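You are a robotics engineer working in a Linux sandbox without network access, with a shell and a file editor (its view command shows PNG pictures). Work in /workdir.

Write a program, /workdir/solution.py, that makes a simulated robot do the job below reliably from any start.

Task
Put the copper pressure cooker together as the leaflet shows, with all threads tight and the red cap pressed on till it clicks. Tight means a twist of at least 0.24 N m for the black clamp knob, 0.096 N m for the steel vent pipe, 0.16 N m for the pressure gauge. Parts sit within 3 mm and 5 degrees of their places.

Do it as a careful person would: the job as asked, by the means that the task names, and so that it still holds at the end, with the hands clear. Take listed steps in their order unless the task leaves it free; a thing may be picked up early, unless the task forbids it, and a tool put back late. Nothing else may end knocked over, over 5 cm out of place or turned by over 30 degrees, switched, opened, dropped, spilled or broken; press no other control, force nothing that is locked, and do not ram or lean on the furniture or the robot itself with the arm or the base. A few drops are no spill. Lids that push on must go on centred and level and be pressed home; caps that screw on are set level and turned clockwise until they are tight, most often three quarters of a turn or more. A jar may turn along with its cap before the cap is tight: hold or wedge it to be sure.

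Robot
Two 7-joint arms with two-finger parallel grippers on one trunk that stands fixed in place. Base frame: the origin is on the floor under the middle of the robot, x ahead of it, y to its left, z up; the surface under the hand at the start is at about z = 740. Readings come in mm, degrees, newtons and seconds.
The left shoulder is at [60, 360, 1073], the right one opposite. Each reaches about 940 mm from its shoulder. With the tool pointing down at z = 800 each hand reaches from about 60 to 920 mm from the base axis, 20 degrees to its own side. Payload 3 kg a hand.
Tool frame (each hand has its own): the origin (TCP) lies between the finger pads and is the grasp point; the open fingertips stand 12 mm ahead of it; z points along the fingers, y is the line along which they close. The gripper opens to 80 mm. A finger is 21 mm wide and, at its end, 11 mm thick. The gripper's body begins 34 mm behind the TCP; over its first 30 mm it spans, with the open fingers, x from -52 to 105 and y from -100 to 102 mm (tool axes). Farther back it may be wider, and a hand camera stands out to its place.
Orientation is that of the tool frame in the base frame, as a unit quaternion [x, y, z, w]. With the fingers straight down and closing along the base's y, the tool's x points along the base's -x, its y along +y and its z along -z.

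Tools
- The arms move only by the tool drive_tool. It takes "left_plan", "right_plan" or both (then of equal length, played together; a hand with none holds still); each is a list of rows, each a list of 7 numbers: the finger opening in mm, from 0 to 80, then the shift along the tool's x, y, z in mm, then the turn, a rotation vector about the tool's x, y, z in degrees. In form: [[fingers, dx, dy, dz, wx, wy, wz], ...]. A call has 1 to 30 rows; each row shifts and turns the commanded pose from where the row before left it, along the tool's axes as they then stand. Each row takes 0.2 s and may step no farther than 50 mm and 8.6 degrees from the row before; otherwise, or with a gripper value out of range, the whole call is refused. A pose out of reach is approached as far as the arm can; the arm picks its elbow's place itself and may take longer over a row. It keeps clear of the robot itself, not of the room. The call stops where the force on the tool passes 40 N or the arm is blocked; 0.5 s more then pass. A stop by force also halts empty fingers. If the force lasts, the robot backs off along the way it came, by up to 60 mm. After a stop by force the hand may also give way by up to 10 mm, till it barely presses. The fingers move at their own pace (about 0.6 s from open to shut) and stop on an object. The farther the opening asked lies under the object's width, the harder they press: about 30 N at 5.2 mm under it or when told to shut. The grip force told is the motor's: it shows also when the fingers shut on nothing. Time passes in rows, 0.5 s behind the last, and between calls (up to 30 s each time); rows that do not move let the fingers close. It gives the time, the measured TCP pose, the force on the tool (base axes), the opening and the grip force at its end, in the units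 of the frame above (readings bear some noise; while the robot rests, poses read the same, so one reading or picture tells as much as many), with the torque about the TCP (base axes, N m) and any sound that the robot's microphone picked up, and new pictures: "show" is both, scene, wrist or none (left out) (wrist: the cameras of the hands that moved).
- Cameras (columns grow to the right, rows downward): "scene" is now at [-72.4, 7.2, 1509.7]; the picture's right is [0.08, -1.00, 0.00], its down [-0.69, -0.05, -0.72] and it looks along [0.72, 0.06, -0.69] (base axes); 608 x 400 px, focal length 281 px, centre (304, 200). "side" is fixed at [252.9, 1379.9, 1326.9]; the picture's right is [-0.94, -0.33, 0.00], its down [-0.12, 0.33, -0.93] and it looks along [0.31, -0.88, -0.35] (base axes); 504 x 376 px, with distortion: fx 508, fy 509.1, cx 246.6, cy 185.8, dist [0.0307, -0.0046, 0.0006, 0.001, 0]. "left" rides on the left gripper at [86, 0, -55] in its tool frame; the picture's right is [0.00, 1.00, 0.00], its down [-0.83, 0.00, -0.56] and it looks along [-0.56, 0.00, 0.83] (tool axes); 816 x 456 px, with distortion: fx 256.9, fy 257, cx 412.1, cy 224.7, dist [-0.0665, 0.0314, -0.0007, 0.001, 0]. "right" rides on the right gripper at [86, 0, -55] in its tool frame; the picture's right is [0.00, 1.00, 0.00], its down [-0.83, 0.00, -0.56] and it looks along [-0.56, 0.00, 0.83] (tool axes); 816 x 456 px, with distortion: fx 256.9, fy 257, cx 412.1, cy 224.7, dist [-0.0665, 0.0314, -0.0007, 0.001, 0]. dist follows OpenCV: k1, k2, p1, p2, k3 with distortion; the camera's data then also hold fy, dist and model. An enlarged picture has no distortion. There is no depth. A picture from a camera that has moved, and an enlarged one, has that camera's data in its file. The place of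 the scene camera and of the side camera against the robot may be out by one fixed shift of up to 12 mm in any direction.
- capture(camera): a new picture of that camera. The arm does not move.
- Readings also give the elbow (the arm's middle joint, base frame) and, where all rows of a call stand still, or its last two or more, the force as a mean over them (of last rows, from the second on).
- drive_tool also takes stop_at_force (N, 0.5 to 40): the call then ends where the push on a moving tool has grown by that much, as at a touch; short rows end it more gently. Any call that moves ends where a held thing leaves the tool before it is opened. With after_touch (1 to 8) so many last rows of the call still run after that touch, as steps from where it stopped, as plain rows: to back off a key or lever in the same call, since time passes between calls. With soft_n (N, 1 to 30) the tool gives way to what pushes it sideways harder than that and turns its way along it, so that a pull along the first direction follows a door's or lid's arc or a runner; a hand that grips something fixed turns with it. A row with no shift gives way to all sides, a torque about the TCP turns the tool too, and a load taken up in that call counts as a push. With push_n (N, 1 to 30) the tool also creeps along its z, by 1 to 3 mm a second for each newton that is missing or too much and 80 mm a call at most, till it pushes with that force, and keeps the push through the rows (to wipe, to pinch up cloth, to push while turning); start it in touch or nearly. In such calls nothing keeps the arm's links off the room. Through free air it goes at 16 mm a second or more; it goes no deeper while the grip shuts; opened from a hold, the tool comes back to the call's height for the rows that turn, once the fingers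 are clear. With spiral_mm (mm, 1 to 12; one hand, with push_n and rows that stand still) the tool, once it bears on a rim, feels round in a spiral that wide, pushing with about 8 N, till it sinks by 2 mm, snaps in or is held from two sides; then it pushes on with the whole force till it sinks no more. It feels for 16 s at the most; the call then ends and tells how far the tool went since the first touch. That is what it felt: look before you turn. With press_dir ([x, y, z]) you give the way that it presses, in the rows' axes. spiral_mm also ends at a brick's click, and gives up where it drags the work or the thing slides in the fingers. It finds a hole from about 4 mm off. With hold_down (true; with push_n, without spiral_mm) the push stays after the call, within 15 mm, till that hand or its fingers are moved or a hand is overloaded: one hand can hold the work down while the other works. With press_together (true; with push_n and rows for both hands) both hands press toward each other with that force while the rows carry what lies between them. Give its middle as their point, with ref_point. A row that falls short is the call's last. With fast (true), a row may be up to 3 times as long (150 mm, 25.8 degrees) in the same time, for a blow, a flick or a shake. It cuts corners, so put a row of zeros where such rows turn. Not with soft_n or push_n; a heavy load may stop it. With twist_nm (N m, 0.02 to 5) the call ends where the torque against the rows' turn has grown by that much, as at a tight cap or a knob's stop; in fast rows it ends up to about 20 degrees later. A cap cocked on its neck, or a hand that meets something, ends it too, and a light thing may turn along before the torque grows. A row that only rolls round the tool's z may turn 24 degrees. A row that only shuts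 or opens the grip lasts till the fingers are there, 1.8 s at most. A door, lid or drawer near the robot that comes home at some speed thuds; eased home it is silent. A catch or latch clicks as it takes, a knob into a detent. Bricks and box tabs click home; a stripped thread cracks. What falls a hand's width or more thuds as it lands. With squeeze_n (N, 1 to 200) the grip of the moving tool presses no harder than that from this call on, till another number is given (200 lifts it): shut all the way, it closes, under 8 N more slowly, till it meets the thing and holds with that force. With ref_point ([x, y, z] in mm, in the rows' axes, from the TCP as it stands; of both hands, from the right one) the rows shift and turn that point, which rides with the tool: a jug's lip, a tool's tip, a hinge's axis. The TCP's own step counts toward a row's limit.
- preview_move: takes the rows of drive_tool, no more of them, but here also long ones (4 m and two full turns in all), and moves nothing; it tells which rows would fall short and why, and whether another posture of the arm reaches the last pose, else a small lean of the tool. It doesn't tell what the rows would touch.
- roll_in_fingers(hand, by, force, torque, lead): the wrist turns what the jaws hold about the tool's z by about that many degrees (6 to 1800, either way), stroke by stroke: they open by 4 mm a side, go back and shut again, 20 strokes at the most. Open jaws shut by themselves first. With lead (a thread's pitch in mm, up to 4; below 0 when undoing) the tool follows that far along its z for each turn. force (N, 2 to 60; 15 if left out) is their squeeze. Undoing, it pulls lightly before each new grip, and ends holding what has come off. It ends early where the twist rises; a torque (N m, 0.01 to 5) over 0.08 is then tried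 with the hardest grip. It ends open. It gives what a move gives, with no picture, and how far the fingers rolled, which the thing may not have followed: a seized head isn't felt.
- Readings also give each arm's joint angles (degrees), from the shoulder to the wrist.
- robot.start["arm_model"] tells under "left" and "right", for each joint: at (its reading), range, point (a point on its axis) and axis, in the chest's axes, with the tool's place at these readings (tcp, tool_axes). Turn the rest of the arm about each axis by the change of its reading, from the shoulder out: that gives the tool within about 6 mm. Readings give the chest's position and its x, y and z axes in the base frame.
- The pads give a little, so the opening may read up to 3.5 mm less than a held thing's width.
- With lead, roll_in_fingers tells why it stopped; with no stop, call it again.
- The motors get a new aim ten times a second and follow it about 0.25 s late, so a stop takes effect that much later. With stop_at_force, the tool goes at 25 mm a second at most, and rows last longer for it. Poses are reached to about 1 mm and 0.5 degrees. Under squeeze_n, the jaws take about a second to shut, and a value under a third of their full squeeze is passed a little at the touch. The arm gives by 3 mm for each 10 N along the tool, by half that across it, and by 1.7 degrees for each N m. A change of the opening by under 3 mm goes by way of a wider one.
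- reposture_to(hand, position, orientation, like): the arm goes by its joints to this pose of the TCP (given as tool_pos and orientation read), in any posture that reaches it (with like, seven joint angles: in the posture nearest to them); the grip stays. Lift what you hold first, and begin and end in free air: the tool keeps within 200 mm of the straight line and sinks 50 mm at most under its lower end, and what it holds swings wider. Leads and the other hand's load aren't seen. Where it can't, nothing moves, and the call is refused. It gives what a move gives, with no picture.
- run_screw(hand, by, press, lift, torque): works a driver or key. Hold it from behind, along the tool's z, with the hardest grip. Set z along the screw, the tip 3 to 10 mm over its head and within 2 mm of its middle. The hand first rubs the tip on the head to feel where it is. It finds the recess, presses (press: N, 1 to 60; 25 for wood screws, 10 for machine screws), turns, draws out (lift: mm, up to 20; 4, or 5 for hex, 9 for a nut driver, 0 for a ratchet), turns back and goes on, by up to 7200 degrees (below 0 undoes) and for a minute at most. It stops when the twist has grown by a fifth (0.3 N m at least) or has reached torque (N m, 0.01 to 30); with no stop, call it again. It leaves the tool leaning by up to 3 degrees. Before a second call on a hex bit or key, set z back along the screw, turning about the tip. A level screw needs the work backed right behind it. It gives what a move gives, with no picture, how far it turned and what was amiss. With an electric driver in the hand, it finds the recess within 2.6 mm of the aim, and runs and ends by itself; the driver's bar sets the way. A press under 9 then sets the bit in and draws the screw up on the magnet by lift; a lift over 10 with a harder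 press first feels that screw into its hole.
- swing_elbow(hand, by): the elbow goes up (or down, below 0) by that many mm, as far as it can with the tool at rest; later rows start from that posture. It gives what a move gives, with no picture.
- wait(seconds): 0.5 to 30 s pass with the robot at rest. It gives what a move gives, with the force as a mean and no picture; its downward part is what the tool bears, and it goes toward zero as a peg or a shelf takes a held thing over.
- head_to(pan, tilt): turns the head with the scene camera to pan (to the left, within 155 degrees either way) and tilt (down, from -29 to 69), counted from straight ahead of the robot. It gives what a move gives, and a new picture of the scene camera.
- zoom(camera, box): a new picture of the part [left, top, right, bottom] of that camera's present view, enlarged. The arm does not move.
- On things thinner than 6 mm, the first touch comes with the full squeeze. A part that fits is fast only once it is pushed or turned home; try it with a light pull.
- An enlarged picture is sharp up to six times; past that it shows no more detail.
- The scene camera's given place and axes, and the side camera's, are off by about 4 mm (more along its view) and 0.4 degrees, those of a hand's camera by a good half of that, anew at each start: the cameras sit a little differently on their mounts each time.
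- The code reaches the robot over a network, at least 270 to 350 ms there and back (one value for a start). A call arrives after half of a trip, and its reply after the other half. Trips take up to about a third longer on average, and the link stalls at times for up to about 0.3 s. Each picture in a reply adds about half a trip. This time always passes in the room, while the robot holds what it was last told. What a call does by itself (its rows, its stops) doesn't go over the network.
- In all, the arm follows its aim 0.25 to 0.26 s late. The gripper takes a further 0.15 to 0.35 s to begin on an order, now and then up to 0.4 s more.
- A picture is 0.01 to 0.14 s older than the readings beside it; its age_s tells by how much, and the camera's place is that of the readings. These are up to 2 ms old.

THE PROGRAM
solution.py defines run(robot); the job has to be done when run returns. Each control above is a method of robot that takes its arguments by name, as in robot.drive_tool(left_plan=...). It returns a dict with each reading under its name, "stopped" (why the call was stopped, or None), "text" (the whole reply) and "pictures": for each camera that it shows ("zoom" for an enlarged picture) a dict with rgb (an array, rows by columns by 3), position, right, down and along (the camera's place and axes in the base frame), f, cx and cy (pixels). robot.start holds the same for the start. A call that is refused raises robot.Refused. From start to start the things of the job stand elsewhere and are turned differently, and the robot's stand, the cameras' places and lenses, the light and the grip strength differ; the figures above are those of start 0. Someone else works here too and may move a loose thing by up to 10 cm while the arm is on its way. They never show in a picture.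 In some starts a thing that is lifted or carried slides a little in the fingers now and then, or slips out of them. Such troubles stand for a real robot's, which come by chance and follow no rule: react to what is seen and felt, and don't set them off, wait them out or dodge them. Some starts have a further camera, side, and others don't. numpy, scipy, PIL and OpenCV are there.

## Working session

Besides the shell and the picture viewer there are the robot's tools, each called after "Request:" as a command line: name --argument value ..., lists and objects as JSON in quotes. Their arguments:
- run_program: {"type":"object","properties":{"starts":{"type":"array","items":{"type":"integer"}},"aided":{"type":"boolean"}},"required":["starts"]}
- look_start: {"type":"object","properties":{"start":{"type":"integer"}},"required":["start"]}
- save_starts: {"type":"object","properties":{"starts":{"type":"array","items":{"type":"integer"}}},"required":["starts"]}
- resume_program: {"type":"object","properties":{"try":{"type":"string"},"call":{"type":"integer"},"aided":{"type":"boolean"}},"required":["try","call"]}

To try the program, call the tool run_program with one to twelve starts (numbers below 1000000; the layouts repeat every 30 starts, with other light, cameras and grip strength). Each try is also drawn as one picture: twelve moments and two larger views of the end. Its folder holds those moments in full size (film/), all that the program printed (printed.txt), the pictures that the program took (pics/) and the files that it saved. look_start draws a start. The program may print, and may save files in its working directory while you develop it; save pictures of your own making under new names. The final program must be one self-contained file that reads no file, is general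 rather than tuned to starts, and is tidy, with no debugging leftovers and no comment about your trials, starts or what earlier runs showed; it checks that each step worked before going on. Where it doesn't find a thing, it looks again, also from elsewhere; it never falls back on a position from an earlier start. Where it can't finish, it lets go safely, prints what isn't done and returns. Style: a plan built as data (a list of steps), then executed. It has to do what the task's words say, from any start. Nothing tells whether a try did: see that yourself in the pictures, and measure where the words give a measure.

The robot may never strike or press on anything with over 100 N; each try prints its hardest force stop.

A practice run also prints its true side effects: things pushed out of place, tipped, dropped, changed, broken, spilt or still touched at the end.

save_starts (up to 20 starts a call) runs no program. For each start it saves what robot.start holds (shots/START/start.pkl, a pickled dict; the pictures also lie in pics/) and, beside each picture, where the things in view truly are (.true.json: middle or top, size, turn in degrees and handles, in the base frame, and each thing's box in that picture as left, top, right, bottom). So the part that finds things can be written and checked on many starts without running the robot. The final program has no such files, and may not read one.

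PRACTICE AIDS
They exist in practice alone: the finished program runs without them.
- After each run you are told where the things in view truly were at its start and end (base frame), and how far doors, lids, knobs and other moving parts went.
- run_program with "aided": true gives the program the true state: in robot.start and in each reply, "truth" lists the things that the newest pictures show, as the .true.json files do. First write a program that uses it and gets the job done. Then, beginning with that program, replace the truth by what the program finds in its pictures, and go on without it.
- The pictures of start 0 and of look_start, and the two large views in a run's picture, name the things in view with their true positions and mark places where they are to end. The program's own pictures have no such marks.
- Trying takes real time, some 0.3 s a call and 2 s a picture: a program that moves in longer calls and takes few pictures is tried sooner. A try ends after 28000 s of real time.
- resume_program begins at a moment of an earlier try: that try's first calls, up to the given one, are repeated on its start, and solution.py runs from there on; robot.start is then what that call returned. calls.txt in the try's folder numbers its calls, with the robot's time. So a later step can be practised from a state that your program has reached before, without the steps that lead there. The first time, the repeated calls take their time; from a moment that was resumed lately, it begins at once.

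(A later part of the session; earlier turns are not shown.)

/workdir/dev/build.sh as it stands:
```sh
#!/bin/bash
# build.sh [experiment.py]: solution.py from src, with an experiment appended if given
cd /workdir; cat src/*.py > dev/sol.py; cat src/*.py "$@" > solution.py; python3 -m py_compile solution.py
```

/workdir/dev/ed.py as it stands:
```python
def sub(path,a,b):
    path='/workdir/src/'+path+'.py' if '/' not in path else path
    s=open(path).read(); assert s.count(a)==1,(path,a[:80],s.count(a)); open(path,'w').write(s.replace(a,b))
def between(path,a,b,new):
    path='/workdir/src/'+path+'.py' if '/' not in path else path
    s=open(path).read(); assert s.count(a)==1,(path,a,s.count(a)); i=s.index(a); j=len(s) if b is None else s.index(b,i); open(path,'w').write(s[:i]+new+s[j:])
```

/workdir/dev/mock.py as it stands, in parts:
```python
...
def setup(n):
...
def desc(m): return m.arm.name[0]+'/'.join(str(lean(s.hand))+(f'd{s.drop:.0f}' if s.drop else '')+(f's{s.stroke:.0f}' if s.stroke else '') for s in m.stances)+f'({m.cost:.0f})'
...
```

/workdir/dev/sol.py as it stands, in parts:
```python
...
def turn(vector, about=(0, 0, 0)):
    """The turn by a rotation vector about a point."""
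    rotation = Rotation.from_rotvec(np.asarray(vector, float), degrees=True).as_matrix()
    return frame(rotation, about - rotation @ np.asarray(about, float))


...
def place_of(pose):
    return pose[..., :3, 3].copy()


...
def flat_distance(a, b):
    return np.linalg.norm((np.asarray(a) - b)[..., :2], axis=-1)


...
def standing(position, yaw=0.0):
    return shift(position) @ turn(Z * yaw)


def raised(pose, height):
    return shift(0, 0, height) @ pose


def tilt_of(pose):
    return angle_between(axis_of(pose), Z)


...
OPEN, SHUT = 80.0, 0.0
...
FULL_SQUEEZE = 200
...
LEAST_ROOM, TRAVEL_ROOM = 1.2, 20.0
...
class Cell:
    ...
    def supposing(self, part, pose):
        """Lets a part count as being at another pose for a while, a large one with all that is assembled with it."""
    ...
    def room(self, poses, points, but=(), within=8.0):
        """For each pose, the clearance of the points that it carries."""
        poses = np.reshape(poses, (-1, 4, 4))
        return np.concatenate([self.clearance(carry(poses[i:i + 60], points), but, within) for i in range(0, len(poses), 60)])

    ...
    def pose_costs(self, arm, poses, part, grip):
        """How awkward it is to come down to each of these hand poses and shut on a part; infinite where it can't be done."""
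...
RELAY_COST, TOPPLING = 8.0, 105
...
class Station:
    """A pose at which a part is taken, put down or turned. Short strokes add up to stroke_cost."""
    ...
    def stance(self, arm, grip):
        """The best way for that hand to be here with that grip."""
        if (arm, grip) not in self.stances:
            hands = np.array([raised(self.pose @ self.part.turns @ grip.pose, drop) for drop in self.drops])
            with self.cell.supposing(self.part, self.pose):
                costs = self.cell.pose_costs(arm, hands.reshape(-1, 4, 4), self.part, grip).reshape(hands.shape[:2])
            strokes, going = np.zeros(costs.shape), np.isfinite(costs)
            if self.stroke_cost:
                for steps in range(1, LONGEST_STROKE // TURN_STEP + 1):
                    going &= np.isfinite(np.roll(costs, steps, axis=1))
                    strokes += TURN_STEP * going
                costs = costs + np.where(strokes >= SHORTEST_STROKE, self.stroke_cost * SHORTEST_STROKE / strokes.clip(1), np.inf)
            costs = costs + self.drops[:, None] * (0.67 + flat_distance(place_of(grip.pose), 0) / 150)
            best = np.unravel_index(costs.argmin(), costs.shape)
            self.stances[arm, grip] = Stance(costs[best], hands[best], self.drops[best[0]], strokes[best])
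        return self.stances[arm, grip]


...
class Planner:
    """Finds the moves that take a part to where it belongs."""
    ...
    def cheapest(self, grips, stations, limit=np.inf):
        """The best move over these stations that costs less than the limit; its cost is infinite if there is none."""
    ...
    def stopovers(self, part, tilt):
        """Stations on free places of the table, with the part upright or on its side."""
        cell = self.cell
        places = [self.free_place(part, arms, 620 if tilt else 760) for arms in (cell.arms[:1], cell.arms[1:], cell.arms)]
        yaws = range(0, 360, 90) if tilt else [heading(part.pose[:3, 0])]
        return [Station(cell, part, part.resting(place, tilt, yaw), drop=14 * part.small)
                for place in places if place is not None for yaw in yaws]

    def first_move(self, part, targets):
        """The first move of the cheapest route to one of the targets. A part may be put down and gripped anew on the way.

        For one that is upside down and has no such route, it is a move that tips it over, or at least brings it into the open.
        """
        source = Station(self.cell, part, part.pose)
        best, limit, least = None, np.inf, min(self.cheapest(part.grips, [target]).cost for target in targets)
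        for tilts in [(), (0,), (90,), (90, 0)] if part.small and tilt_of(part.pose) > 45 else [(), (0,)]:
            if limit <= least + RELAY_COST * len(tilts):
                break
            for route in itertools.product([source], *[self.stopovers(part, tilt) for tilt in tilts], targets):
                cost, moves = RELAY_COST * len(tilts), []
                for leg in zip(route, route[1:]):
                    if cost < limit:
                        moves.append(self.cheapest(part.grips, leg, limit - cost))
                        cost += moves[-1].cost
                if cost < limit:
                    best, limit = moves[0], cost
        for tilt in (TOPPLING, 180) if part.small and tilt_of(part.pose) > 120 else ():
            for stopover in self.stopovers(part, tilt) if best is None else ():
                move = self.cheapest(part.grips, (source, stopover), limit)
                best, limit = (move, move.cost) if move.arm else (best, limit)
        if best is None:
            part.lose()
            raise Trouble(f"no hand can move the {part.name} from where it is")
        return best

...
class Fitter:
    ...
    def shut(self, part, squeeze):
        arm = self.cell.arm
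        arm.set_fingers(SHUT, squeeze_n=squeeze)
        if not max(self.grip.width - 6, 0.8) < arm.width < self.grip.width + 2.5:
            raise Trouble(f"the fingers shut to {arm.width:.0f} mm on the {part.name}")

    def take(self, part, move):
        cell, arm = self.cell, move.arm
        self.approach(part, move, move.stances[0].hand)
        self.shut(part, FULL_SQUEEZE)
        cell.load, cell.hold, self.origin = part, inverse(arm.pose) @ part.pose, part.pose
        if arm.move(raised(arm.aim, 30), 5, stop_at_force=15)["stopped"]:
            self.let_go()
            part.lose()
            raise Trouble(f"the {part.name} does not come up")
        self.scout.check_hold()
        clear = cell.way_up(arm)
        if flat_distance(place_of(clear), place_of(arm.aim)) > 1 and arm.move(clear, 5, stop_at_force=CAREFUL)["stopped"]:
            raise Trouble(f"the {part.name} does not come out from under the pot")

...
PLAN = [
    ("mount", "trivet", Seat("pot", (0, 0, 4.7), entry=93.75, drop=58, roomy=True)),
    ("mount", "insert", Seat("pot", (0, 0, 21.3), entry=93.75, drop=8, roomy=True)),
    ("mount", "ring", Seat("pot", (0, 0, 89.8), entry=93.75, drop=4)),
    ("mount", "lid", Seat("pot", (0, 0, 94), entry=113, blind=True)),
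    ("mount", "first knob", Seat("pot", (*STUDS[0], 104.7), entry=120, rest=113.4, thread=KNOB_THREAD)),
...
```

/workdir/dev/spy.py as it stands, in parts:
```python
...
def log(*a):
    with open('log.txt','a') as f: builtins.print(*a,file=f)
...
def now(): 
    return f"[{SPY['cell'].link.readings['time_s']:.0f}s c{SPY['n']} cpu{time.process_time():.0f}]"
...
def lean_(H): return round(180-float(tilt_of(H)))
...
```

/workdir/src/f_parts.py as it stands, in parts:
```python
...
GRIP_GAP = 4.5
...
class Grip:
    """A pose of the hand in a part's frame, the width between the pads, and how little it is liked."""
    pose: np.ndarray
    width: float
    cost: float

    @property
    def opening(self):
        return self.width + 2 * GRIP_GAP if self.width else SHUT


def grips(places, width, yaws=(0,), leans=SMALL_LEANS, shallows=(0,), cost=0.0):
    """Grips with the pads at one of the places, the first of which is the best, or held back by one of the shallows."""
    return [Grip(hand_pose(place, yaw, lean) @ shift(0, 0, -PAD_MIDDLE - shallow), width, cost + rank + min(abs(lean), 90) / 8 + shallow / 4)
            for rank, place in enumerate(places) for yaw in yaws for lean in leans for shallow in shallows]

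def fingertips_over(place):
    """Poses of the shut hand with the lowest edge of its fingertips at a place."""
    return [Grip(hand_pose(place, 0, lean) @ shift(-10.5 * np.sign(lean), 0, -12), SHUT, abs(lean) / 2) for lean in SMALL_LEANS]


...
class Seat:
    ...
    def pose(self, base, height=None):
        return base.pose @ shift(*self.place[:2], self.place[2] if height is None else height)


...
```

```bash
cd /workdir/dev; python3 - <<'E'
from ed import *
sub('f_parts','''    """A pose of the hand in a part's frame, the width between the pads, and how little it is liked."""
    pose: np.ndarray
    width: float
    cost: float

    @property
    def opening(self):
        return self.width + 2 * GRIP_GAP if self.width else SHUT
''','''    """A pose of the hand in a part's frame, the width between the pads, and how little it is liked.

    A thin wall may be taken askew; the part then swings into line as the fingers shut.
    """
    pose: np.ndarray
    width: float
    cost: float
    skew: float = 0.0

    @property
    def opening(self):
        return self.width + 2 * GRIP_GAP + 0.8 * abs(self.skew) if self.width else SHUT
''')
sub('f_parts','''def fingertips_over(place):''','''def askew(straight):
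    return [Grip(grip.pose, grip.width, grip.cost + abs(skew) / 10, skew)
            for grip in straight if grip.width < 5 for skew in (-45, -30, -15, 15, 30, 45)]


def fingertips_over(place):''')
sub('j_planner','''            hands = np.array([raised(self.pose @ self.part.turns @ grip.pose, drop) for drop in self.drops])
            with self.cell.supposing(self.part, self.pose):
                costs = self.cell.pose_costs(arm, hands.reshape(-1, 4, 4), self.part, grip).reshape(hands.shape[:2])
''','''            cell, part = self.cell, self.part
            poses = self.pose @ part.turns @ turn(Z * grip.skew * (self.pose is part.pose), place_of(grip.pose))
            hands = np.array([raised(poses @ grip.pose, drop) for drop in self.drops])
            with cell.supposing(part, self.pose):
                costs = cell.pose_costs(arm, hands.reshape(-1, 4, 4), part, grip).reshape(hands.shape[:2])
            if grip.skew and np.isfinite(costs).any():
                costs[:, cell.room(raised(poses, 4), part.points, [part]) < LEAST_ROOM] = np.inf
''')
sub('j_planner','''        For one that is upside down and has no such route, it is a move that tips it over, or at least brings it into the open.
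''','''        If there is no such route, it is a move that brings the part into the open: one that tips it over
        if it is upside down, or else one that takes it askew.
''')
sub('j_planner','''        for tilt in (TOPPLING, 180) if part.small and tilt_of(part.pose) > 120 else ():
            for stopover in self.stopovers(part, tilt) if best is None else ():
                move = self.cheapest(part.grips, (source, stopover), limit)
''','''        for grips, tilt in [(part.grips, TOPPLING), (part.grips, 180)] if part.small and tilt_of(part.pose) > 120 else [(askew(part.grips), 0)]:
            for stopover in self.stopovers(part, tilt) if best is None else ():
                move = self.cheapest(grips, (source, stopover), limit)
''')
sub('k_fitter','''        self.shut(part, FULL_SQUEEZE)
        cell.load, cell.hold,''','''        self.shut(part, FULL_SQUEEZE)
        part.pose = turn(Z * move.grip.skew, place_of(arm.pose)) @ part.pose
        cell.load, cell.hold,''')
E
cd ..; dev/build.sh; cd dev; cat /tmp/a.txt /tmp/b.txt | grep finer > cases.txt; cat > t3.py <<'E'
from mock import *
import re
for l in open('cases.txt').read().splitlines()[int(sys.argv[1])::2]:
    w=l.split(); n,name=int(w[0]),w[1]; x,y,_,yaw,dist=map(float,re.findall(r'-?\d+',l)[1:6])
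    c=setup(n); pl=Planner(c); p=c.parts[name]; p.pose=standing((x,y,740),yaw); t=time.process_time()
    if name=='insert': c.parts['trivet'].pose=PLAN[0][2].pose(c.parts['pot'])
    m=pl.cheapest(askew(p.grips),[Station(c,p,p.pose)])
    print(n,name,x,y,yaw,dist,'pot',place_of(c.parts['pot'].pose)[:2],(desc(m),m.grip.skew,place_of(m.grip.pose)) if m.arm else 'NONE','%.0fs'%(time.process_time()-t),flush=True)
E
(python3 t3.py 0 > /tmp/a3.txt &  python3 t3.py 1 > /tmp/b3.txt; wait); cat /tmp/a3.txt /tmp/b3.txt | sort -k2,2 -k6,6n | sed 's/array//'
```

```text
29 insert 889.0 71.0 -95.0 878.0 pot [740. 146.] NONE 3s
22 insert 884.0 43.0 -103.0 883.0 pot [740. 146.] ('r40(18)', 15, ([ 2., 71., 34.])) 4s
18 insert 887.0 43.0 -81.0 886.0 pot [740. 146.] NONE 3s
4 insert 897.0 -67.0 -86.0 887.0 pot [776.  40.] NONE 3s
20 insert 891.0 -8.0 -89.0 902.0 pot [740.  75.] NONE 3s
12 insert 912.0 55.0 -87.0 904.0 pot [740. 146.] NONE 4s
22 insert 899.0 10.0 -109.0 909.0 pot [740. 146.] ('r35(13)', 30, ([ 2., 71., 34.])) 3s
26 insert 932.0 -103.0 -85.0 909.0 pot [740.   4.] ('r25(15)', 15, ([ 2., 71., 34.])) 3s
8 insert 919.0 63.0 -89.0 909.0 pot [740. 146.] NONE 3s
10 insert 919.0 60.0 -117.0 910.0 pot [740. 146.] NONE 3s
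13 insert 931.0 -92.0 -91.0 911.0 pot [740.   4.] ('r25(16)', 30, ([ 2., 71., 34.])) 3s
10 insert 940.0 -106.0 -114.0 916.0 pot [740. 146.] ('r35(12)', -30, ([-2., 71., 34.])) 2s
13 insert 933.0 -83.0 -94.0 916.0 pot [740.   4.] ('r25(16)', 30, ([ 2., 71., 34.])) 3s
7 insert 975.0 -309.0 -90.0 916.0 pot [776. -31.] ('r35(12)', 30, ([ 2., 71., 34.])) 2s
16 insert 951.0 -134.0 -91.0 920.0 pot [776. -31.] NONE 3s
17 insert 909.0 6.0 -123.0 920.0 pot [740. 146.] ('r35(14)', 30, ([ 2., 71., 34.])) 3s
22 insert 917.0 20.0 -99.0 922.0 pot [740. 146.] ('r40(18)', 30, ([ 2., 71., 34.])) 3s
22 insert 945.0 -103.0 -106.0 922.0 pot [740. 146.] ('r35(12)', -30, ([-2., 71., 34.])) 2s
9 insert 933.0 -61.0 -125.0 922.0 pot [740. 146.] ('r35(13)', -30, ([-2., 71., 34.])) 3s
15 insert 917.0 18.0 -106.0 923.0 pot [740. 146.] ('r40(18)', 30, ([ 2., 71., 34.])) 3s
15 insert 926.0 -42.0 -102.0 923.0 pot [740. 146.] ('r40(13)', 30, ([ 2., 71., 34.])) 2s
20 insert 926.0 -16.0 -95.0 932.0 pot [740.  75.] NONE 2s
6 insert 927.0 -19.0 -65.0 932.0 pot [776. 110.] NONE 3s
6 insert 955.0 -64.0 -73.0 942.0 pot [776. 110.] NONE 2s
28 trivet 843.0 129.0 -40.0 816.0 pot [740.   4.] ('l25(13)', -15, ([-43.,   0.,  23.])) 9s
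19 trivet 880.0 148.0 -41.0 847.0 pot [740.   4.] ('l8(10)', 45, ([-46.,   0.,  23.])) 6s
21 trivet 868.0 88.0 -36.0 852.0 pot [740. -66.] ('l16(12)', -45, ([-59.,   0.,  23.])) 8s
6 trivet 904.0 223.0 -49.0 855.0 pot [776. 110.] NONE 9s
27 trivet 878.0 107.0 -51.0 856.0 pot [740.   4.] NONE 9s
4 trivet 904.0 179.0 -41.0 863.0 pot [776.  40.] ('l35(13)', -30, ([-60.,   0.,  23.])) 8s
7 trivet 898.0 123.0 -49.0 871.0 pot [776. -31.] ('l25(10)', -15, ([-60.,   0.,  23.])) 5s
5 trivet 890.0 76.0 141.0 878.0 pot [740. -66.] ('l25(12)', -30, ([-60.,   0.,  23.])) 7s
23 trivet 940.0 338.0 -53.0 880.0 pot [740. 146.] ('l35(11)', 15, ([-60.,   0.,  23.])) 6s
8 trivet 941.0 310.0 -61.0 882.0 pot [740. 146.] ('l35(16)', 15, ([-60.,   0.,  23.])) 8s
16 trivet 911.0 105.0 -51.0 888.0 pot [776. -31.] ('l35(14)', -15, ([-60.,   0.,  23.])) 9s
29 trivet 948.0 354.0 -53.0 888.0 pot [740. 146.] ('l25(15)', 45, ([-60.,   0.,  23.])) 8s
4 trivet 942.0 249.0 -50.0 889.0 pot [776.  40.] ('l25(11)', 30, ([-60.,   0.,  23.])) 7s
8 trivet 954.0 324.0 -51.0 895.0 pot [740. 146.] ('l25(17)', 45, ([-60.,   0.,  23.])) 9s
24 trivet 955.0 310.0 -49.0 896.0 pot [740.  75.] ('l35(13)', 30, ([-47.,   0.,  23.])) 8s
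7 trivet 956.0 253.0 -49.0 902.0 pot [776. -31.] ('l35(12)', 30, ([-60.,   0.,  23.])) 8s
2 trivet 950.0 153.0 -50.0 913.0 pot [776. -31.] ('l35(14)', 30, ([-60.,   0.,  23.])) 6s
16 trivet 954.0 150.0 -48.0 918.0 pot [776. -31.] ('l35(14)', 30, ([-60.,   0.,  23.])) 10s
7 trivet 972.0 207.0 -49.0 925.0 pot [776. -31.] ('l35(18)', 30, ([-60.,   0.,  23.])) 9s
7 trivet 974.0 202.0 -43.0 927.0 pot [776. -31.] ('l35(17)', 30, ([-60.,   0.,  23.])) 10s
2 trivet 967.0 154.0 -50.0 930.0 pot [776. -31.] NONE 5s
```

```bash
cd /workdir; ls runs/033_start24 | grep -v "^d0" ; ls runs/033_start24/film; cat runs/033_start24/printed.txt; tail -3 runs/033_start24/log.txt | cut -c1-200; cat dev/drop.py; du -sh runs; df -h /workdir | tail -1
```

```text
calls.txt
film
film.png
log.txt
pics
printed.txt
solution.py
views.pkl
00_0s.png
01_39s.png
02_144s.png
03_222s.png
04_313s.png
05_438s.png
06_611s.png
07_843s.png
08_1165s.png
09_1362s.png
10_1593s.png
11_1769s.png
[1758s c836 cpu298]   track weight [711.5 118.8 871.2] T0.3 y-14.4 d[ 0.8 -0.3  0.2] r[ 0.2 -0.3  0. ] s0.83
[1758s c836 cpu298]   INSPECTED weight [ 0.6 -0.1 -0.3] [0.2 0.3 0. ]  
[1769s c839 cpu298] mem 276 ELBOW (449.7, 374, [23.5, -31.7, -36.4, 152.2]) (446.6, 500, [21.4, -31.5, -35.0, 152.3])

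# ---- dev: forced slip-outs, to practise the recovery
import re as _re
_rng=np.random.default_rng(int(_re.search(r'start(\d+)',os.getcwd())[1]) if 'start' in os.getcwd() else None)
_P={'trivet':.15,'insert':.2,'ring':.3,'lid':.3}
_DROPS={n:(_rng.uniform(5,480) if _rng.random()<_P.get(n,.5) else None) for n in ('trivet','insert','ring','lid','first knob','second knob','vent pipe','cap','gauge','weight')}
log('cwd',os.getcwd(),'DROPS',_DROPS)
_lc=Link.call
def _dropping(self,control,**k):
    c=SPY['cell']
    if control=='drive_tool' and c is not None and getattr(c,'load',None) is not None and _DROPS.get(c.load.name) is not None and 'push_n' not in k:
        key=c.arm.name+'_plan'; rows=k.get(key)
        if rows and rows[0][0]==0:
            done=np.cumsum([np.linalg.norm(r[1:4]) for r in rows])
            if done[-1]>_DROPS[c.load.name]:
                i=int(np.argmax(done>_DROPS[c.load.name])); _DROPS[c.load.name]=None; w=min(c.arm.width+14,80)
                rows=rows[:i]+[[w]+[v*.5 for v in r[1:]] for r in rows[i:i+2]]+[[w,0,0,0,0,0,0]]*3+[[0]*7]*4
                r=_lc(self,control,**{key:rows[:30]}); log(now(),'  FORCED DROP',c.load.name,pp(c.arm.pose@c.hold))
                r=dict(r); r['stopped']='the held thing left the tool'; return r
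            _DROPS[c.load.name]-=done[-1]
    return _lc(self,control,**k)
Link.call=_dropping
7.2G	runs
/dev/vda        252G  8.7G   73G  11% /
```

```bash
cd /workdir; head -1 runs/032_start30/log.txt | cut -c1-200; cat > dev/askew.py <<'E'

# ---- dev: the first grip of trivet and insert is taken askew
_fm=Planner.first_move; _DONE=set()
def _askew_first(self,part,targets):
    if part.name in ('trivet','insert') and part.name not in _DONE:
        _DONE.add(part.name); source=Station(self.cell,part,part.pose); rng=np.random.default_rng()
        for least in (rng.choice([30,45]),15):
            G=[g for g in askew(part.grips) if abs(g.skew)>=least and 24<lean_(g.pose)<41 and flat_distance(place_of(g.pose),0)>40]
            best=min((self.cheapest(G,(source,s)) for s in self.stopovers(part,0)),key=lambda m:m.cost)
            if best.arm: log(now(),'  ASKEW',part.name,desc(best),best.grip.skew,place_of(best.grip.pose)); return best
    return _fm(self,part,targets)
Planner.first_move=_askew_first
del PLAN[2:]
E
dev/build.sh dev/spy.py dev/askew.py
```

```text
cwd /workdir/runs/032_start30 DROPS {'trivet': None, 'insert': None, 'ring': 286.4863095534874, 'lid': None, 'first knob': None, 'second knob': 57.05067656207123, 'vent pipe': 286.0112796230689, 'cap'
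```

Request:
run_program --starts '[22,23,14,2,7,16]' --aided true

```text
start 22: the program ran to its end; ended at 443 s after 169 calls; force stops 0; side effects: none; picture: runs/035_start22/film.png
truly, at the start (base frame, mm): copper cooker pot middle [740.0, 146.0, 800.0], turned -90.0 degrees; cross trivet middle [861.0, 375.0, 748.0], turned -52.0 degrees; steel steamer insert middle [885.0, -49.0, 771.0], turned -105.0 degrees; blue sealing ring middle [697.0, 402.0, 745.0], turned -84.0 degrees; steel cooker lid middle [696.0, -194.0, 764.0], turned -42.0 degrees; brass valve weight middle [600.0, 295.0, 761.0], turned -84.0 degrees; black clamp knob middle [713.0, 413.0, 749.0], turned 23.0 degrees; black clamp knob middle [632.0, 405.0, 751.0], turned -32.0 degrees; steel vent pipe middle [604.0, 362.0, 756.0], turned -13.0 degrees; red safety cap middle [587.0, 56.0, 756.0], turned -92.0 degrees; pressure gauge middle [577.0, -64.0, 763.0], turned 46.0 degrees
truly, at the end (base frame, mm): copper cooker pot middle [740.0, 146.0, 800.0], turned -90.0 degrees; cross trivet middle [740.0, 146.0, 753.0], turned -90.0 degrees; steel steamer insert middle [740.0, 146.0, 792.0], turned -134.0 degrees; blue sealing ring middle [697.0, 402.0, 745.0], turned -84.0 degrees; steel cooker lid middle [696.0, -194.0, 764.0], turned -42.0 degrees; brass valve weight middle [600.0, 295.0, 761.0], turned -84.0 degrees; black clamp knob middle [713.0, 413.0, 749.0], turned 23.0 degrees; black clamp knob middle [632.0, 405.0, 751.0], turned -32.0 degrees; steel vent pipe middle [604.0, 362.0, 756.0], turned -13.0 degrees; red safety cap middle [587.0, 56.0, 756.0], turned -92.0 degrees; pressure gauge middle [577.0, -64.0, 763.0], turned 46.0 degrees

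start 23: the program ran to its end; ended at 437 s after 167 calls; force stops 0; side effects: none; picture: runs/035_start23/film.png
truly, at the start (base frame, mm): copper cooker pot middle [740.0, 146.0, 800.0], turned -90.0 degrees; cross trivet middle [849.0, 354.0, 748.0], turned -47.0 degrees; steel steamer insert middle [880.0, -62.0, 771.0], turned -103.0 degrees; blue sealing ring middle [685.0, 436.0, 745.0], turned -61.0 degrees; steel cooker lid middle [693.0, -250.0, 764.0], turned -80.0 degrees; brass valve weight middle [593.0, 121.0, 761.0], turned -90.0 degrees; black clamp knob middle [677.0, 419.0, 749.0], turned -143.0 degrees; black clamp knob middle [539.0, 377.0, 749.0], turned -48.0 degrees; steel vent pipe middle [601.0, 181.0, 764.0], turned -95.0 degrees; red safety cap middle [584.0, 343.0, 748.0], turned 168.0 degrees; pressure gauge middle [548.0, 4.0, 763.0], turned 90.0 degrees
truly, at the end (base frame, mm): copper cooker pot middle [740.0, 146.0, 800.0], turned -90.0 degrees; cross trivet middle [740.0, 146.0, 753.0], turned -90.0 degrees; steel steamer insert middle [742.0, 144.0, 792.0], turned -41.0 degrees; blue sealing ring middle [685.0, 436.0, 745.0], turned -61.0 degrees; steel cooker lid middle [693.0, -250.0, 764.0], turned -80.0 degrees; brass valve weight middle [593.0, 121.0, 761.0], turned -90.0 degrees; black clamp knob middle [677.0, 419.0, 749.0], turned -143.0 degrees; black clamp knob middle [539.0, 377.0, 749.0], turned -48.0 degrees; steel vent pipe middle [601.0, 181.0, 764.0], turned -95.0 degrees; red safety cap middle [584.0, 343.0, 748.0], turned 168.0 degrees; pressure gauge middle [548.0, 4.0, 763.0], turned 90.0 degrees

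start 14: the program ran to its end; ended at 440 s after 178 calls; force stops 0; side effects: none; picture: runs/035_start14/film.png
truly, at the start (base frame, mm): copper cooker pot middle [776.0, 40.0, 800.0], turned -90.0 degrees; cross trivet middle [871.0, 245.0, 748.0], turned -45.0 degrees; steel steamer insert middle [940.0, -166.0, 771.0], turned -90.0 degrees; blue sealing ring middle [718.0, 354.0, 745.0], turned -101.0 degrees; steel cooker lid middle [726.0, -330.0, 764.0], turned 114.0 degrees; brass valve weight middle [629.0, 15.0, 761.0], turned -90.0 degrees; black clamp knob middle [733.0, 355.0, 749.0], turned 117.0 degrees; black clamp knob middle [614.0, 206.0, 749.0], turned 44.0 degrees; steel vent pipe middle [572.0, 115.0, 756.0], turned 30.0 degrees; red safety cap middle [629.0, -35.0, 756.0], turned -90.0 degrees; pressure gauge middle [629.0, -85.0, 771.0], turned -90.0 degrees
truly, at the end (base frame, mm): copper cooker pot middle [776.0, 40.0, 800.0], turned -90.0 degrees; cross trivet middle [775.0, 40.0, 753.0], turned -90.0 degrees; steel steamer insert middle [774.0, 40.0, 792.0], turned -109.0 degrees; blue sealing ring middle [718.0, 354.0, 745.0], turned -101.0 degrees; steel cooker lid middle [726.0, -330.0, 764.0], turned 114.0 degrees; brass valve weight middle [629.0, 15.0, 761.0], turned -90.0 degrees; black clamp knob middle [733.0, 355.0, 749.0], turned 117.0 degrees; black clamp knob middle [614.0, 206.0, 749.0], turned 44.0 degrees; steel vent pipe middle [572.0, 115.0, 756.0], turned 30.0 degrees; red safety cap middle [629.0, -35.0, 756.0], turned -90.0 degrees; pressure gauge middle [629.0, -85.0, 771.0], turned -90.0 degrees

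start 2: the program ran to its end; ended at 445 s after 172 calls; force stops 0; side effects: none; picture: runs/035_start2/film.png
truly, at the start (base frame, mm): copper cooker pot middle [776.0, -31.0, 800.0], turned -90.0 degrees; cross trivet middle [895.0, 178.0, 748.0], turned -53.0 degrees; steel steamer insert middle [921.0, -201.0, 771.0], turned -90.0 degrees; blue sealing ring middle [741.0, 298.0, 745.0], turned -105.0 degrees; steel cooker lid middle [728.0, -317.0, 764.0], turned -23.0 degrees; brass valve weight middle [649.0, 134.0, 757.0], turned -86.0 degrees; black clamp knob middle [650.0, 245.0, 749.0], turned -89.0 degrees; black clamp knob middle [735.0, 320.0, 749.0], turned 154.0 degrees; steel vent pipe middle [683.0, 164.0, 756.0], turned -81.0 degrees; red safety cap middle [626.0, -104.0, 756.0], turned -91.0 degrees; pressure gauge middle [629.0, -156.0, 771.0], turned -90.0 degrees
truly, at the end (base frame, mm): copper cooker pot middle [776.0, -31.0, 800.0], turned -90.0 degrees; cross trivet middle [778.0, -31.0, 753.0], turned 180.0 degrees; steel steamer insert middle [775.0, -31.0, 792.0], turned -16.0 degrees; blue sealing ring middle [741.0, 298.0, 745.0], turned -105.0 degrees; steel cooker lid middle [728.0, -317.0, 764.0], turned -23.0 degrees; brass valve weight middle [649.0, 134.0, 757.0], turned -86.0 degrees; black clamp knob middle [650.0, 245.0, 749.0], turned -89.0 degrees; black clamp knob middle [735.0, 320.0, 749.0], turned 154.0 degrees; steel vent pipe middle [683.0, 164.0, 756.0], turned -81.0 degrees; red safety cap middle [626.0, -104.0, 756.0], turned -91.0 degrees; pressure gauge middle [629.0, -156.0, 771.0], turned -90.0 degrees
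Not done: the trivet is 3.5 mm and 0.4 degrees off its place, where the fingers can't get at it

start 7: the program ran to its end; ended at 437 s after 177 calls; force stops 0; side effects: none; picture: runs/035_start7/film.png
truly, at the start (base frame, mm): copper cooker pot middle [776.0, -31.0, 800.0], turned -90.0 degrees; cross trivet middle [912.0, 189.0, 748.0], turned -45.0 degrees; steel steamer insert middle [920.0, -229.0, 771.0], turned -84.0 degrees; blue sealing ring middle [725.0, 262.0, 745.0], turned -94.0 degrees; steel cooker lid middle [734.0, -355.0, 764.0], turned -38.0 degrees; brass valve weight middle [681.0, 244.0, 753.0], turned -141.0 degrees; black clamp knob middle [629.0, 94.0, 757.0], turned -90.0 degrees; black clamp knob middle [744.0, 274.0, 749.0], turned -171.0 degrees; steel vent pipe middle [584.0, 150.0, 756.0], turned -122.0 degrees; red safety cap middle [629.0, -106.0, 756.0], turned -90.0 degrees; pressure gauge middle [607.0, -159.0, 771.0], turned -137.0 degrees
truly, at the end (base frame, mm): copper cooker pot middle [776.0, -31.0, 800.0], turned -90.0 degrees; cross trivet middle [776.0, -31.0, 753.0], turned -90.0 degrees; steel steamer insert middle [776.0, -31.0, 792.0], turned -115.0 degrees; blue sealing ring middle [725.0, 262.0, 745.0], turned -94.0 degrees; steel cooker lid middle [734.0, -355.0, 764.0], turned -38.0 degrees; brass valve weight middle [681.0, 244.0, 753.0], turned -141.0 degrees; black clamp knob middle [629.0, 94.0, 757.0], turned -90.0 degrees; black clamp knob middle [744.0, 274.0, 749.0], turned -171.0 degrees; steel vent pipe middle [584.0, 150.0, 756.0], turned -122.0 degrees; red safety cap middle [629.0, -106.0, 756.0], turned -90.0 degrees; pressure gauge middle [607.0, -159.0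, 771.0], turned -137.0 degrees

start 16: the program ran to its end; ended at 456 s after 184 calls; force stops 0; side effects: none; picture: runs/035_start16/film.png
truly, at the start (base frame, mm): copper cooker pot middle [776.0, -31.0, 800.0], turned -90.0 degrees; cross trivet middle [888.0, 183.0, 748.0], turned -47.0 degrees; steel steamer insert middle [921.0, -201.0, 771.0], turned -90.0 degrees; blue sealing ring middle [720.0, 280.0, 745.0], turned -80.0 degrees; steel cooker lid middle [725.0, -310.0, 764.0], turned -18.0 degrees; brass valve weight middle [702.0, 223.0, 753.0], turned 156.0 degrees; black clamp knob middle [648.0, 135.0, 749.0], turned -34.0 degrees; black clamp knob middle [623.0, 240.0, 749.0], turned -82.0 degrees; steel vent pipe middle [749.0, 283.0, 756.0], turned -85.0 degrees; red safety cap middle [629.0, -106.0, 756.0], turned -90.0 degrees; pressure gauge middle [629.0, -156.0, 771.0], turned -90.0 degrees
truly, at the end (base frame, mm): copper cooker pot middle [776.0, -31.0, 800.0], turned -90.0 degrees; cross trivet middle [776.0, -32.0, 753.0], turned 180.0 degrees; steel steamer insert middle [775.0, -32.0, 792.0], turned -14.0 degrees; blue sealing ring middle [720.0, 280.0, 745.0], turned -80.0 degrees; steel cooker lid middle [725.0, -310.0, 764.0], turned -18.0 degrees; brass valve weight middle [702.0, 223.0, 753.0], turned 156.0 degrees; black clamp knob middle [648.0, 135.0, 749.0], turned -34.0 degrees; black clamp knob middle [623.0, 240.0, 749.0], turned -82.0 degrees; steel vent pipe middle [749.0, 283.0, 756.0], turned -85.0 degrees; red safety cap middle [629.0, -106.0, 756.0], turned -90.0 degrees; pressure gauge middle [629.0, -156.0, 771.0], turned -90.0 degrees
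```

```bash
cd /workdir; for s in 22 23 14 2 7 16; do echo "== $s"; grep -A6 "ASKEW" runs/035_start$s/log.txt | grep "ASKEW\|hold\|TROUBLE" | cut -c1-140; grep "set_on\|INSPECTED\|TROUBLE" runs/035_start$s/log.txt | cut -c1-250; done
```

```text
== 22
[170s c54 cpu89]   ASKEW trivet l25/25(12) w3.5 at [786. 588. 740.] 45 [-46.6   0.   22.9]
[198s c66 cpu90]   hold trivet  d[-0.9  0.2 -0.4] r[-0.3 -0.2 -0.1] s0.84 w1.9
[202s c68 cpu91]   hold trivet  d[ 0.1 -0.   0.3] r[ 0.3 -0.6 -0.1] s0.83 w1.9
[311s c111 cpu146]   ASKEW insert r25/25(10) w4.5 at [ 810. -372.  740.] -30 [-1.6 70.7 34.4]
[346s c124 cpu147]   hold insert  d[-1.1  0.4  0.5] r[ 0.2  0.1 -0.3] s0.65 w3.3
[349s c126 cpu147]   hold insert  d[-0.2  0.   0.2] r[-0.1 -0.1  0.1] s0.62 w3.7
[298s c103 cpu140]   set_on [ 0.2 -0.2 40.3] T0.1 y89.9 F [-0.3 -0.3 -0.5]  TRUE trivet [740.0, 146.0, 788.0] y-90.0 T0 err[-0.  -0.4 -0. ]  TRUE pot [740.0, 146.0, 800.0] y-90.0 T0 err[ 0.2 -0.2 -0.2]
[311s c111 cpu143]   INSPECTED trivet [-0.1 -0.5  1.1] [ 0.4 -0.1 -0.1]  TRUE trivet [740.0, 146.0, 753.0] y-90.0 T0 err[ 0.  -0.3  0.2]  TRUE pot [740.0, 146.0, 800.0] y-90.0 T0 err[ 0.2 -0.1 -0.4]
[413s c157 cpu154]   set_on [-0.3  0.  21.1] T0.1 y60.4 F [ 0.2  0.6 -0.4]  
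[434s c167 cpu157]   INSPECTED insert [0.1 0.2 0.4] [ 0.4  0.2 -0. ]  TRUE insert [740.0, 146.0, 792.0] y-134.0 T0 err[ 0.2 -0.1  0.1]  TRUE pot [740.0, 146.0, 800.0] y-90.0 T0 err[ 0.2 -0.3 -0.3]
== 23
[169s c54 cpu90]   ASKEW trivet l25/25(12) w3.5 at [786. 588. 740.] 45 [-46.6   0.   22.9]
[199s c67 cpu92]   hold trivet  d[-7.4 -0.3  3.2] r[-0.1  0.1  0.1] s0.80 w1.8
[204s c69 cpu92]   hold trivet  d[ 0.1 -0.   0.2] r[ 0.3  0.1 -0.1] s0.85 w1.8
[310s c110 cpu146]   ASKEW insert r25/25(13) w4.5 at [762. -72. 740.] 45 [ 1.6 70.7 34.4]
[347s c126 cpu147]   hold insert  d[0.7 0.2 1.7] r[ 0.6  0.4 -1.1] s0.65 w4.7
[350s c128 cpu147]   hold insert  d[-0.2  0.1  0.1] r[-0.1  0.1  0.1] s0.61 w4.7
[298s c102 cpu141]   set_on [ 0.1 -0.4 40.8] T0.2 y90.0 F [ 0.8  0.  -0.6]  TRUE trivet [740.0, 146.0, 789.0] y-90.0 T0 err[-0.2 -0.5 -0.4]  TRUE pot [740.0, 146.0, 800.0] y-90.0 T0 err[ 0.3 -0.4  0. ]
[310s c110 cpu144]   INSPECTED trivet [-0.1 -0.4  1. ] [ 0.2 -0.  -0.2]  TRUE trivet [740.0, 146.0, 753.0] y-90.0 T0 err[ 0.1 -0.3  0. ]  TRUE pot [740.0, 146.0, 800.0] y-90.0 T0 err[ 0.3 -0.  -0.5]
[416s c157 cpu155]   set_on [ 0.3  1.2 21.2] T0.2 y150.1 F [-0.2 -1.1  0.7]  
[428s c165 cpu158]   INSPECTED insert [ 1.2 -1.4  0.5] [-0.2 -0.1 -0. ]  TRUE insert [742.0, 144.0, 792.0] y-41.0 T0 err[-0.6  0.2  0.6]  TRUE pot [740.0, 146.0, 800.0] y-90.0 T0 err[ 0.3 -0.4  0.2]
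== 14
[168s c56 cpu92]   ASKEW trivet l25/25(11) w3.5 at [798. 540. 740.] 30 [-46.6   0.   22.9]
[199s c71 cpu93]   hold trivet  d[-1.9  0.2  1.1] r[-0.1 -0.1  0.1] s0.83 w1.8
[203s c73 cpu94]   hold trivet  d[0.1 0.  0.2] r[ 0.2 -0.2 -0.1] s0.85 w1.8
[309s c115 cpu142]   ASKEW insert r25/25(13) w4.5 at [ 822. -168.  740.] -45 [-1.6 70.7 34.4]
[344s c130 cpu143]   hold insert  d[-0.3  0.2  1.5] r[-0.3 -0.4  0.6] s0.58 w4.8
[348s c132 cpu143]   hold insert  d[ 0.4  0.3 -0.2] r[-0.1  0.4  0.3] s0.57 w5.2
[298s c107 cpu138]   set_on [-0.3  0.3 40.6] T0.2 y90.2 F [ 0.   0.  -1.1]  TRUE trivet [775.0, 40.0, 788.0] y-90.0 T0 err[0.5 0.2 0.3]  TRUE pot [776.0, 40.0, 800.0] y-90.0 T0 err[-0.7 -0.2 -0.1]
[309s c115 cpu141]   INSPECTED trivet [-0.1  0.4  1. ] [ 0.2 -0.  -0.1]  TRUE trivet [775.0, 40.0, 753.0] y-90.0 T0 err[0.2 0.4 0.3]  TRUE pot [776.0, 40.0, 800.0] y-90.0 T0 err[-0.6 -0.2 -0.2]
[411s c165 cpu149]   set_on [ 0.1 -0.2 21.2] T0.1 y75.2 F [-1.1  0.7 -0.4]  
[430s c175 cpu153]   INSPECTED insert [-1.1 -0.   0.2] [ 0.3 -0.  -0. ]  TRUE insert [774.0, 40.0, 792.0] y-109.0 T0 err[ 0.5 -0.3  0. ]  TRUE pot [776.0, 40.0, 800.0] y-90.0 T0 err[-0.4 -0.3 -0.1]
== 2
[168s c54 cpu90]   ASKEW trivet l25/25(10) w3.5 at [810. 468. 740.] 30 [-46.6   0.   22.9]
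[195s c66 cpu91]   hold trivet  d[-0.   0.8 -0.6] r[-0.2  0.1 -0.1] s0.82 w2.2
[199s c68 cpu91]   hold trivet  d[ 0.1 -0.   0.2] r[ 0.2 -0.2 -0.1] s0.84 w2.2
[316s c111 cpu146]   ASKEW insert r25/25(10) w4.5 at [ 798. -516.  740.] 30 [ 1.6 70.7 34.4]
[346s c122 cpu147]   hold insert  d[-4.2 -0.4  2.5] r[ 0.1 -0.  -0.2] s0.70 w4.2
[350s c124 cpu148]   hold insert  d[ 2.8  0.2 -0.1] r[ 0.5  0.9 -0.9] s0.65 w4.0
[295s c101 cpu137]   set_on [ 0.2  0.3 45.2] T0.3 y-0.0 F [-0.2 -0.1 -0.7]  TRUE trivet [776.0, -31.0, 794.0] y180.0 T1 err[-0.3 -0.2 -0.9]  TRUE pot [776.0, -31.0, 800.0] y-90.0 T0 err[-0.6 -0.   0.1]
[424s c162 cpu154]   set_on [-0.3 -0.1 21.3] T0.0 y165.0 F [-0.1 -0.3 -0.6]  
[436s c170 cpu157]   INSPECTED insert [-0.2  0.2  0.1] [-0.2  0.1  0. ]  TRUE insert [775.0, -31.0, 792.0] y-16.0 T0 err[ 0.3 -0.   0.1]  TRUE pot [776.0, -31.0, 800.0] y-90.0 T0 err[-0.5 -0.2  0.1]
== 7
[172s c55 cpu94]   ASKEW trivet l25/25(11) w3.5 at [810. 456. 740.] 30 [-46.6   0.   22.9]
[198s c68 cpu95]   hold trivet  d[-3.7  0.1  1.6] r[-0.1  0.  -0.2] s0.86 w2.0
[202s c70 cpu96]   hold trivet  d[ 0.  -0.   0.2] r[ 0.2  0.2 -0.1] s0.87 w2.0
[325s c123 cpu157]   ASKEW insert r25/25(10) w4.5 at [ 798. -540.  740.] -30 [-1.6 70.7 34.4]
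[352s c134 cpu158]   hold insert  d[-2.3  0.3  0.9] r[ 0.4 -0.4 -0.7] s0.66 w4.2
[355s c136 cpu158]   hold insert  d[-0.5 -0.1  0.4] r[-0.1 -0.2  0.1] s0.68 w4.2
[303s c112 cpu151]   set_on [-0.6 -0.5 44.9] T0.2 y0.0 F [ 0.4  0.2 -0.1]  TRUE trivet [776.0, -31.0, 793.0] y-90.0 T0 err[-0.7  0.7 -0.1]  TRUE pot [776.0, -31.0, 800.0] y-90.0 T0 err[-0.3  0.1  0.2]
[325s c123 cpu154]   INSPECTED trivet [1.1 0.4 0.8] [-0.   0.4  0.3]  TRUE trivet [776.0, -31.0, 753.0] y-90.0 T0 err[ 0.4  0.2 -0.1]  TRUE pot [776.0, -31.0, 800.0] y-90.0 T0 err[-0.6 -0.  -0.4]
[416s c167 cpu164]   set_on [-0.4  0.8 21. ] T0.1 y60.0 F [-0.2 -0.3 -0.4]  
[428s c175 cpu167]   INSPECTED insert [0.7 0.4 0.3] [0.2 0.2 0. ]  TRUE insert [776.0, -31.0, 792.0] y-115.0 T0 err[0.2 0.5 0.4]  TRUE pot [776.0, -31.0, 800.0] y-90.0 T0 err[-0.5  0.   0.2]
== 16
[175s c57 cpu90]   ASKEW trivet l25/25(11) w3.5 at [810. 456. 740.] 30 [-46.6   0.   22.9]
[202s c70 cpu91]   hold trivet  d[-1.4  0.1  0.8] r[-0.3  0.2 -0.2] s0.74 w2.0
[206s c72 cpu92]   hold trivet  d[ 0.  -0.   0.3] r[ 0.1 -0.4 -0. ] s0.77 w2.0
[329s c121 cpu151]   ASKEW insert r25/25(10) w4.5 at [ 798. -504.  740.] 30 [ 1.6 70.7 34.4]
[357s c133 cpu152]   hold insert  d[-4.3 -0.3  2.5] r[-0.1 -0.2  0.1] s0.71 w4.8
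[361s c135 cpu152]   hold insert  d[ 1.2 -0.  -0.1] r[ 0.2  0.3 -0.5] s0.64 w4.8
[308s c111 cpu145]   set_on [ 0.2  0.2 44.5] T0.1 y0.1 F [-0.3  0.3 -0.3]  TRUE trivet [776.0, -32.0, 793.0] y180.0 T1 err[-0.3  0.4 -1. ]  TRUE pot [776.0, -31.0, 800.0] y-90.0 T0 err[-0.5 -0.5 -0.3]
[329s c121 cpu148]   INSPECTED trivet [ 0.5 -0.2  1. ] [-0.4  0.1  0.3]  TRUE trivet [776.0, -32.0, 753.0] y180.0 T0 err[ 0.   0.4 -0.5]  TRUE pot [776.0, -31.0, 800.0] y-90.0 T0 err[-0.4 -0.3 -0.9]
[434s c173 cpu158]   set_on [ 0.2 -0.  21.3] T0.2 y165.6 F [ 0.6 -0.6  0.6]  
[447s c182 cpu161]   INSPECTED insert [-0.5 -0.6  0.3] [-0.2  0.7  0. ]  TRUE insert [775.0, -32.0, 792.0] y-14.0 T0 err[-0.2  0.8 -0.1]  TRUE pot [776.0, -31.0, 800.0] y-90.0 T0 err[-0.6  0.3 -0.3]
```

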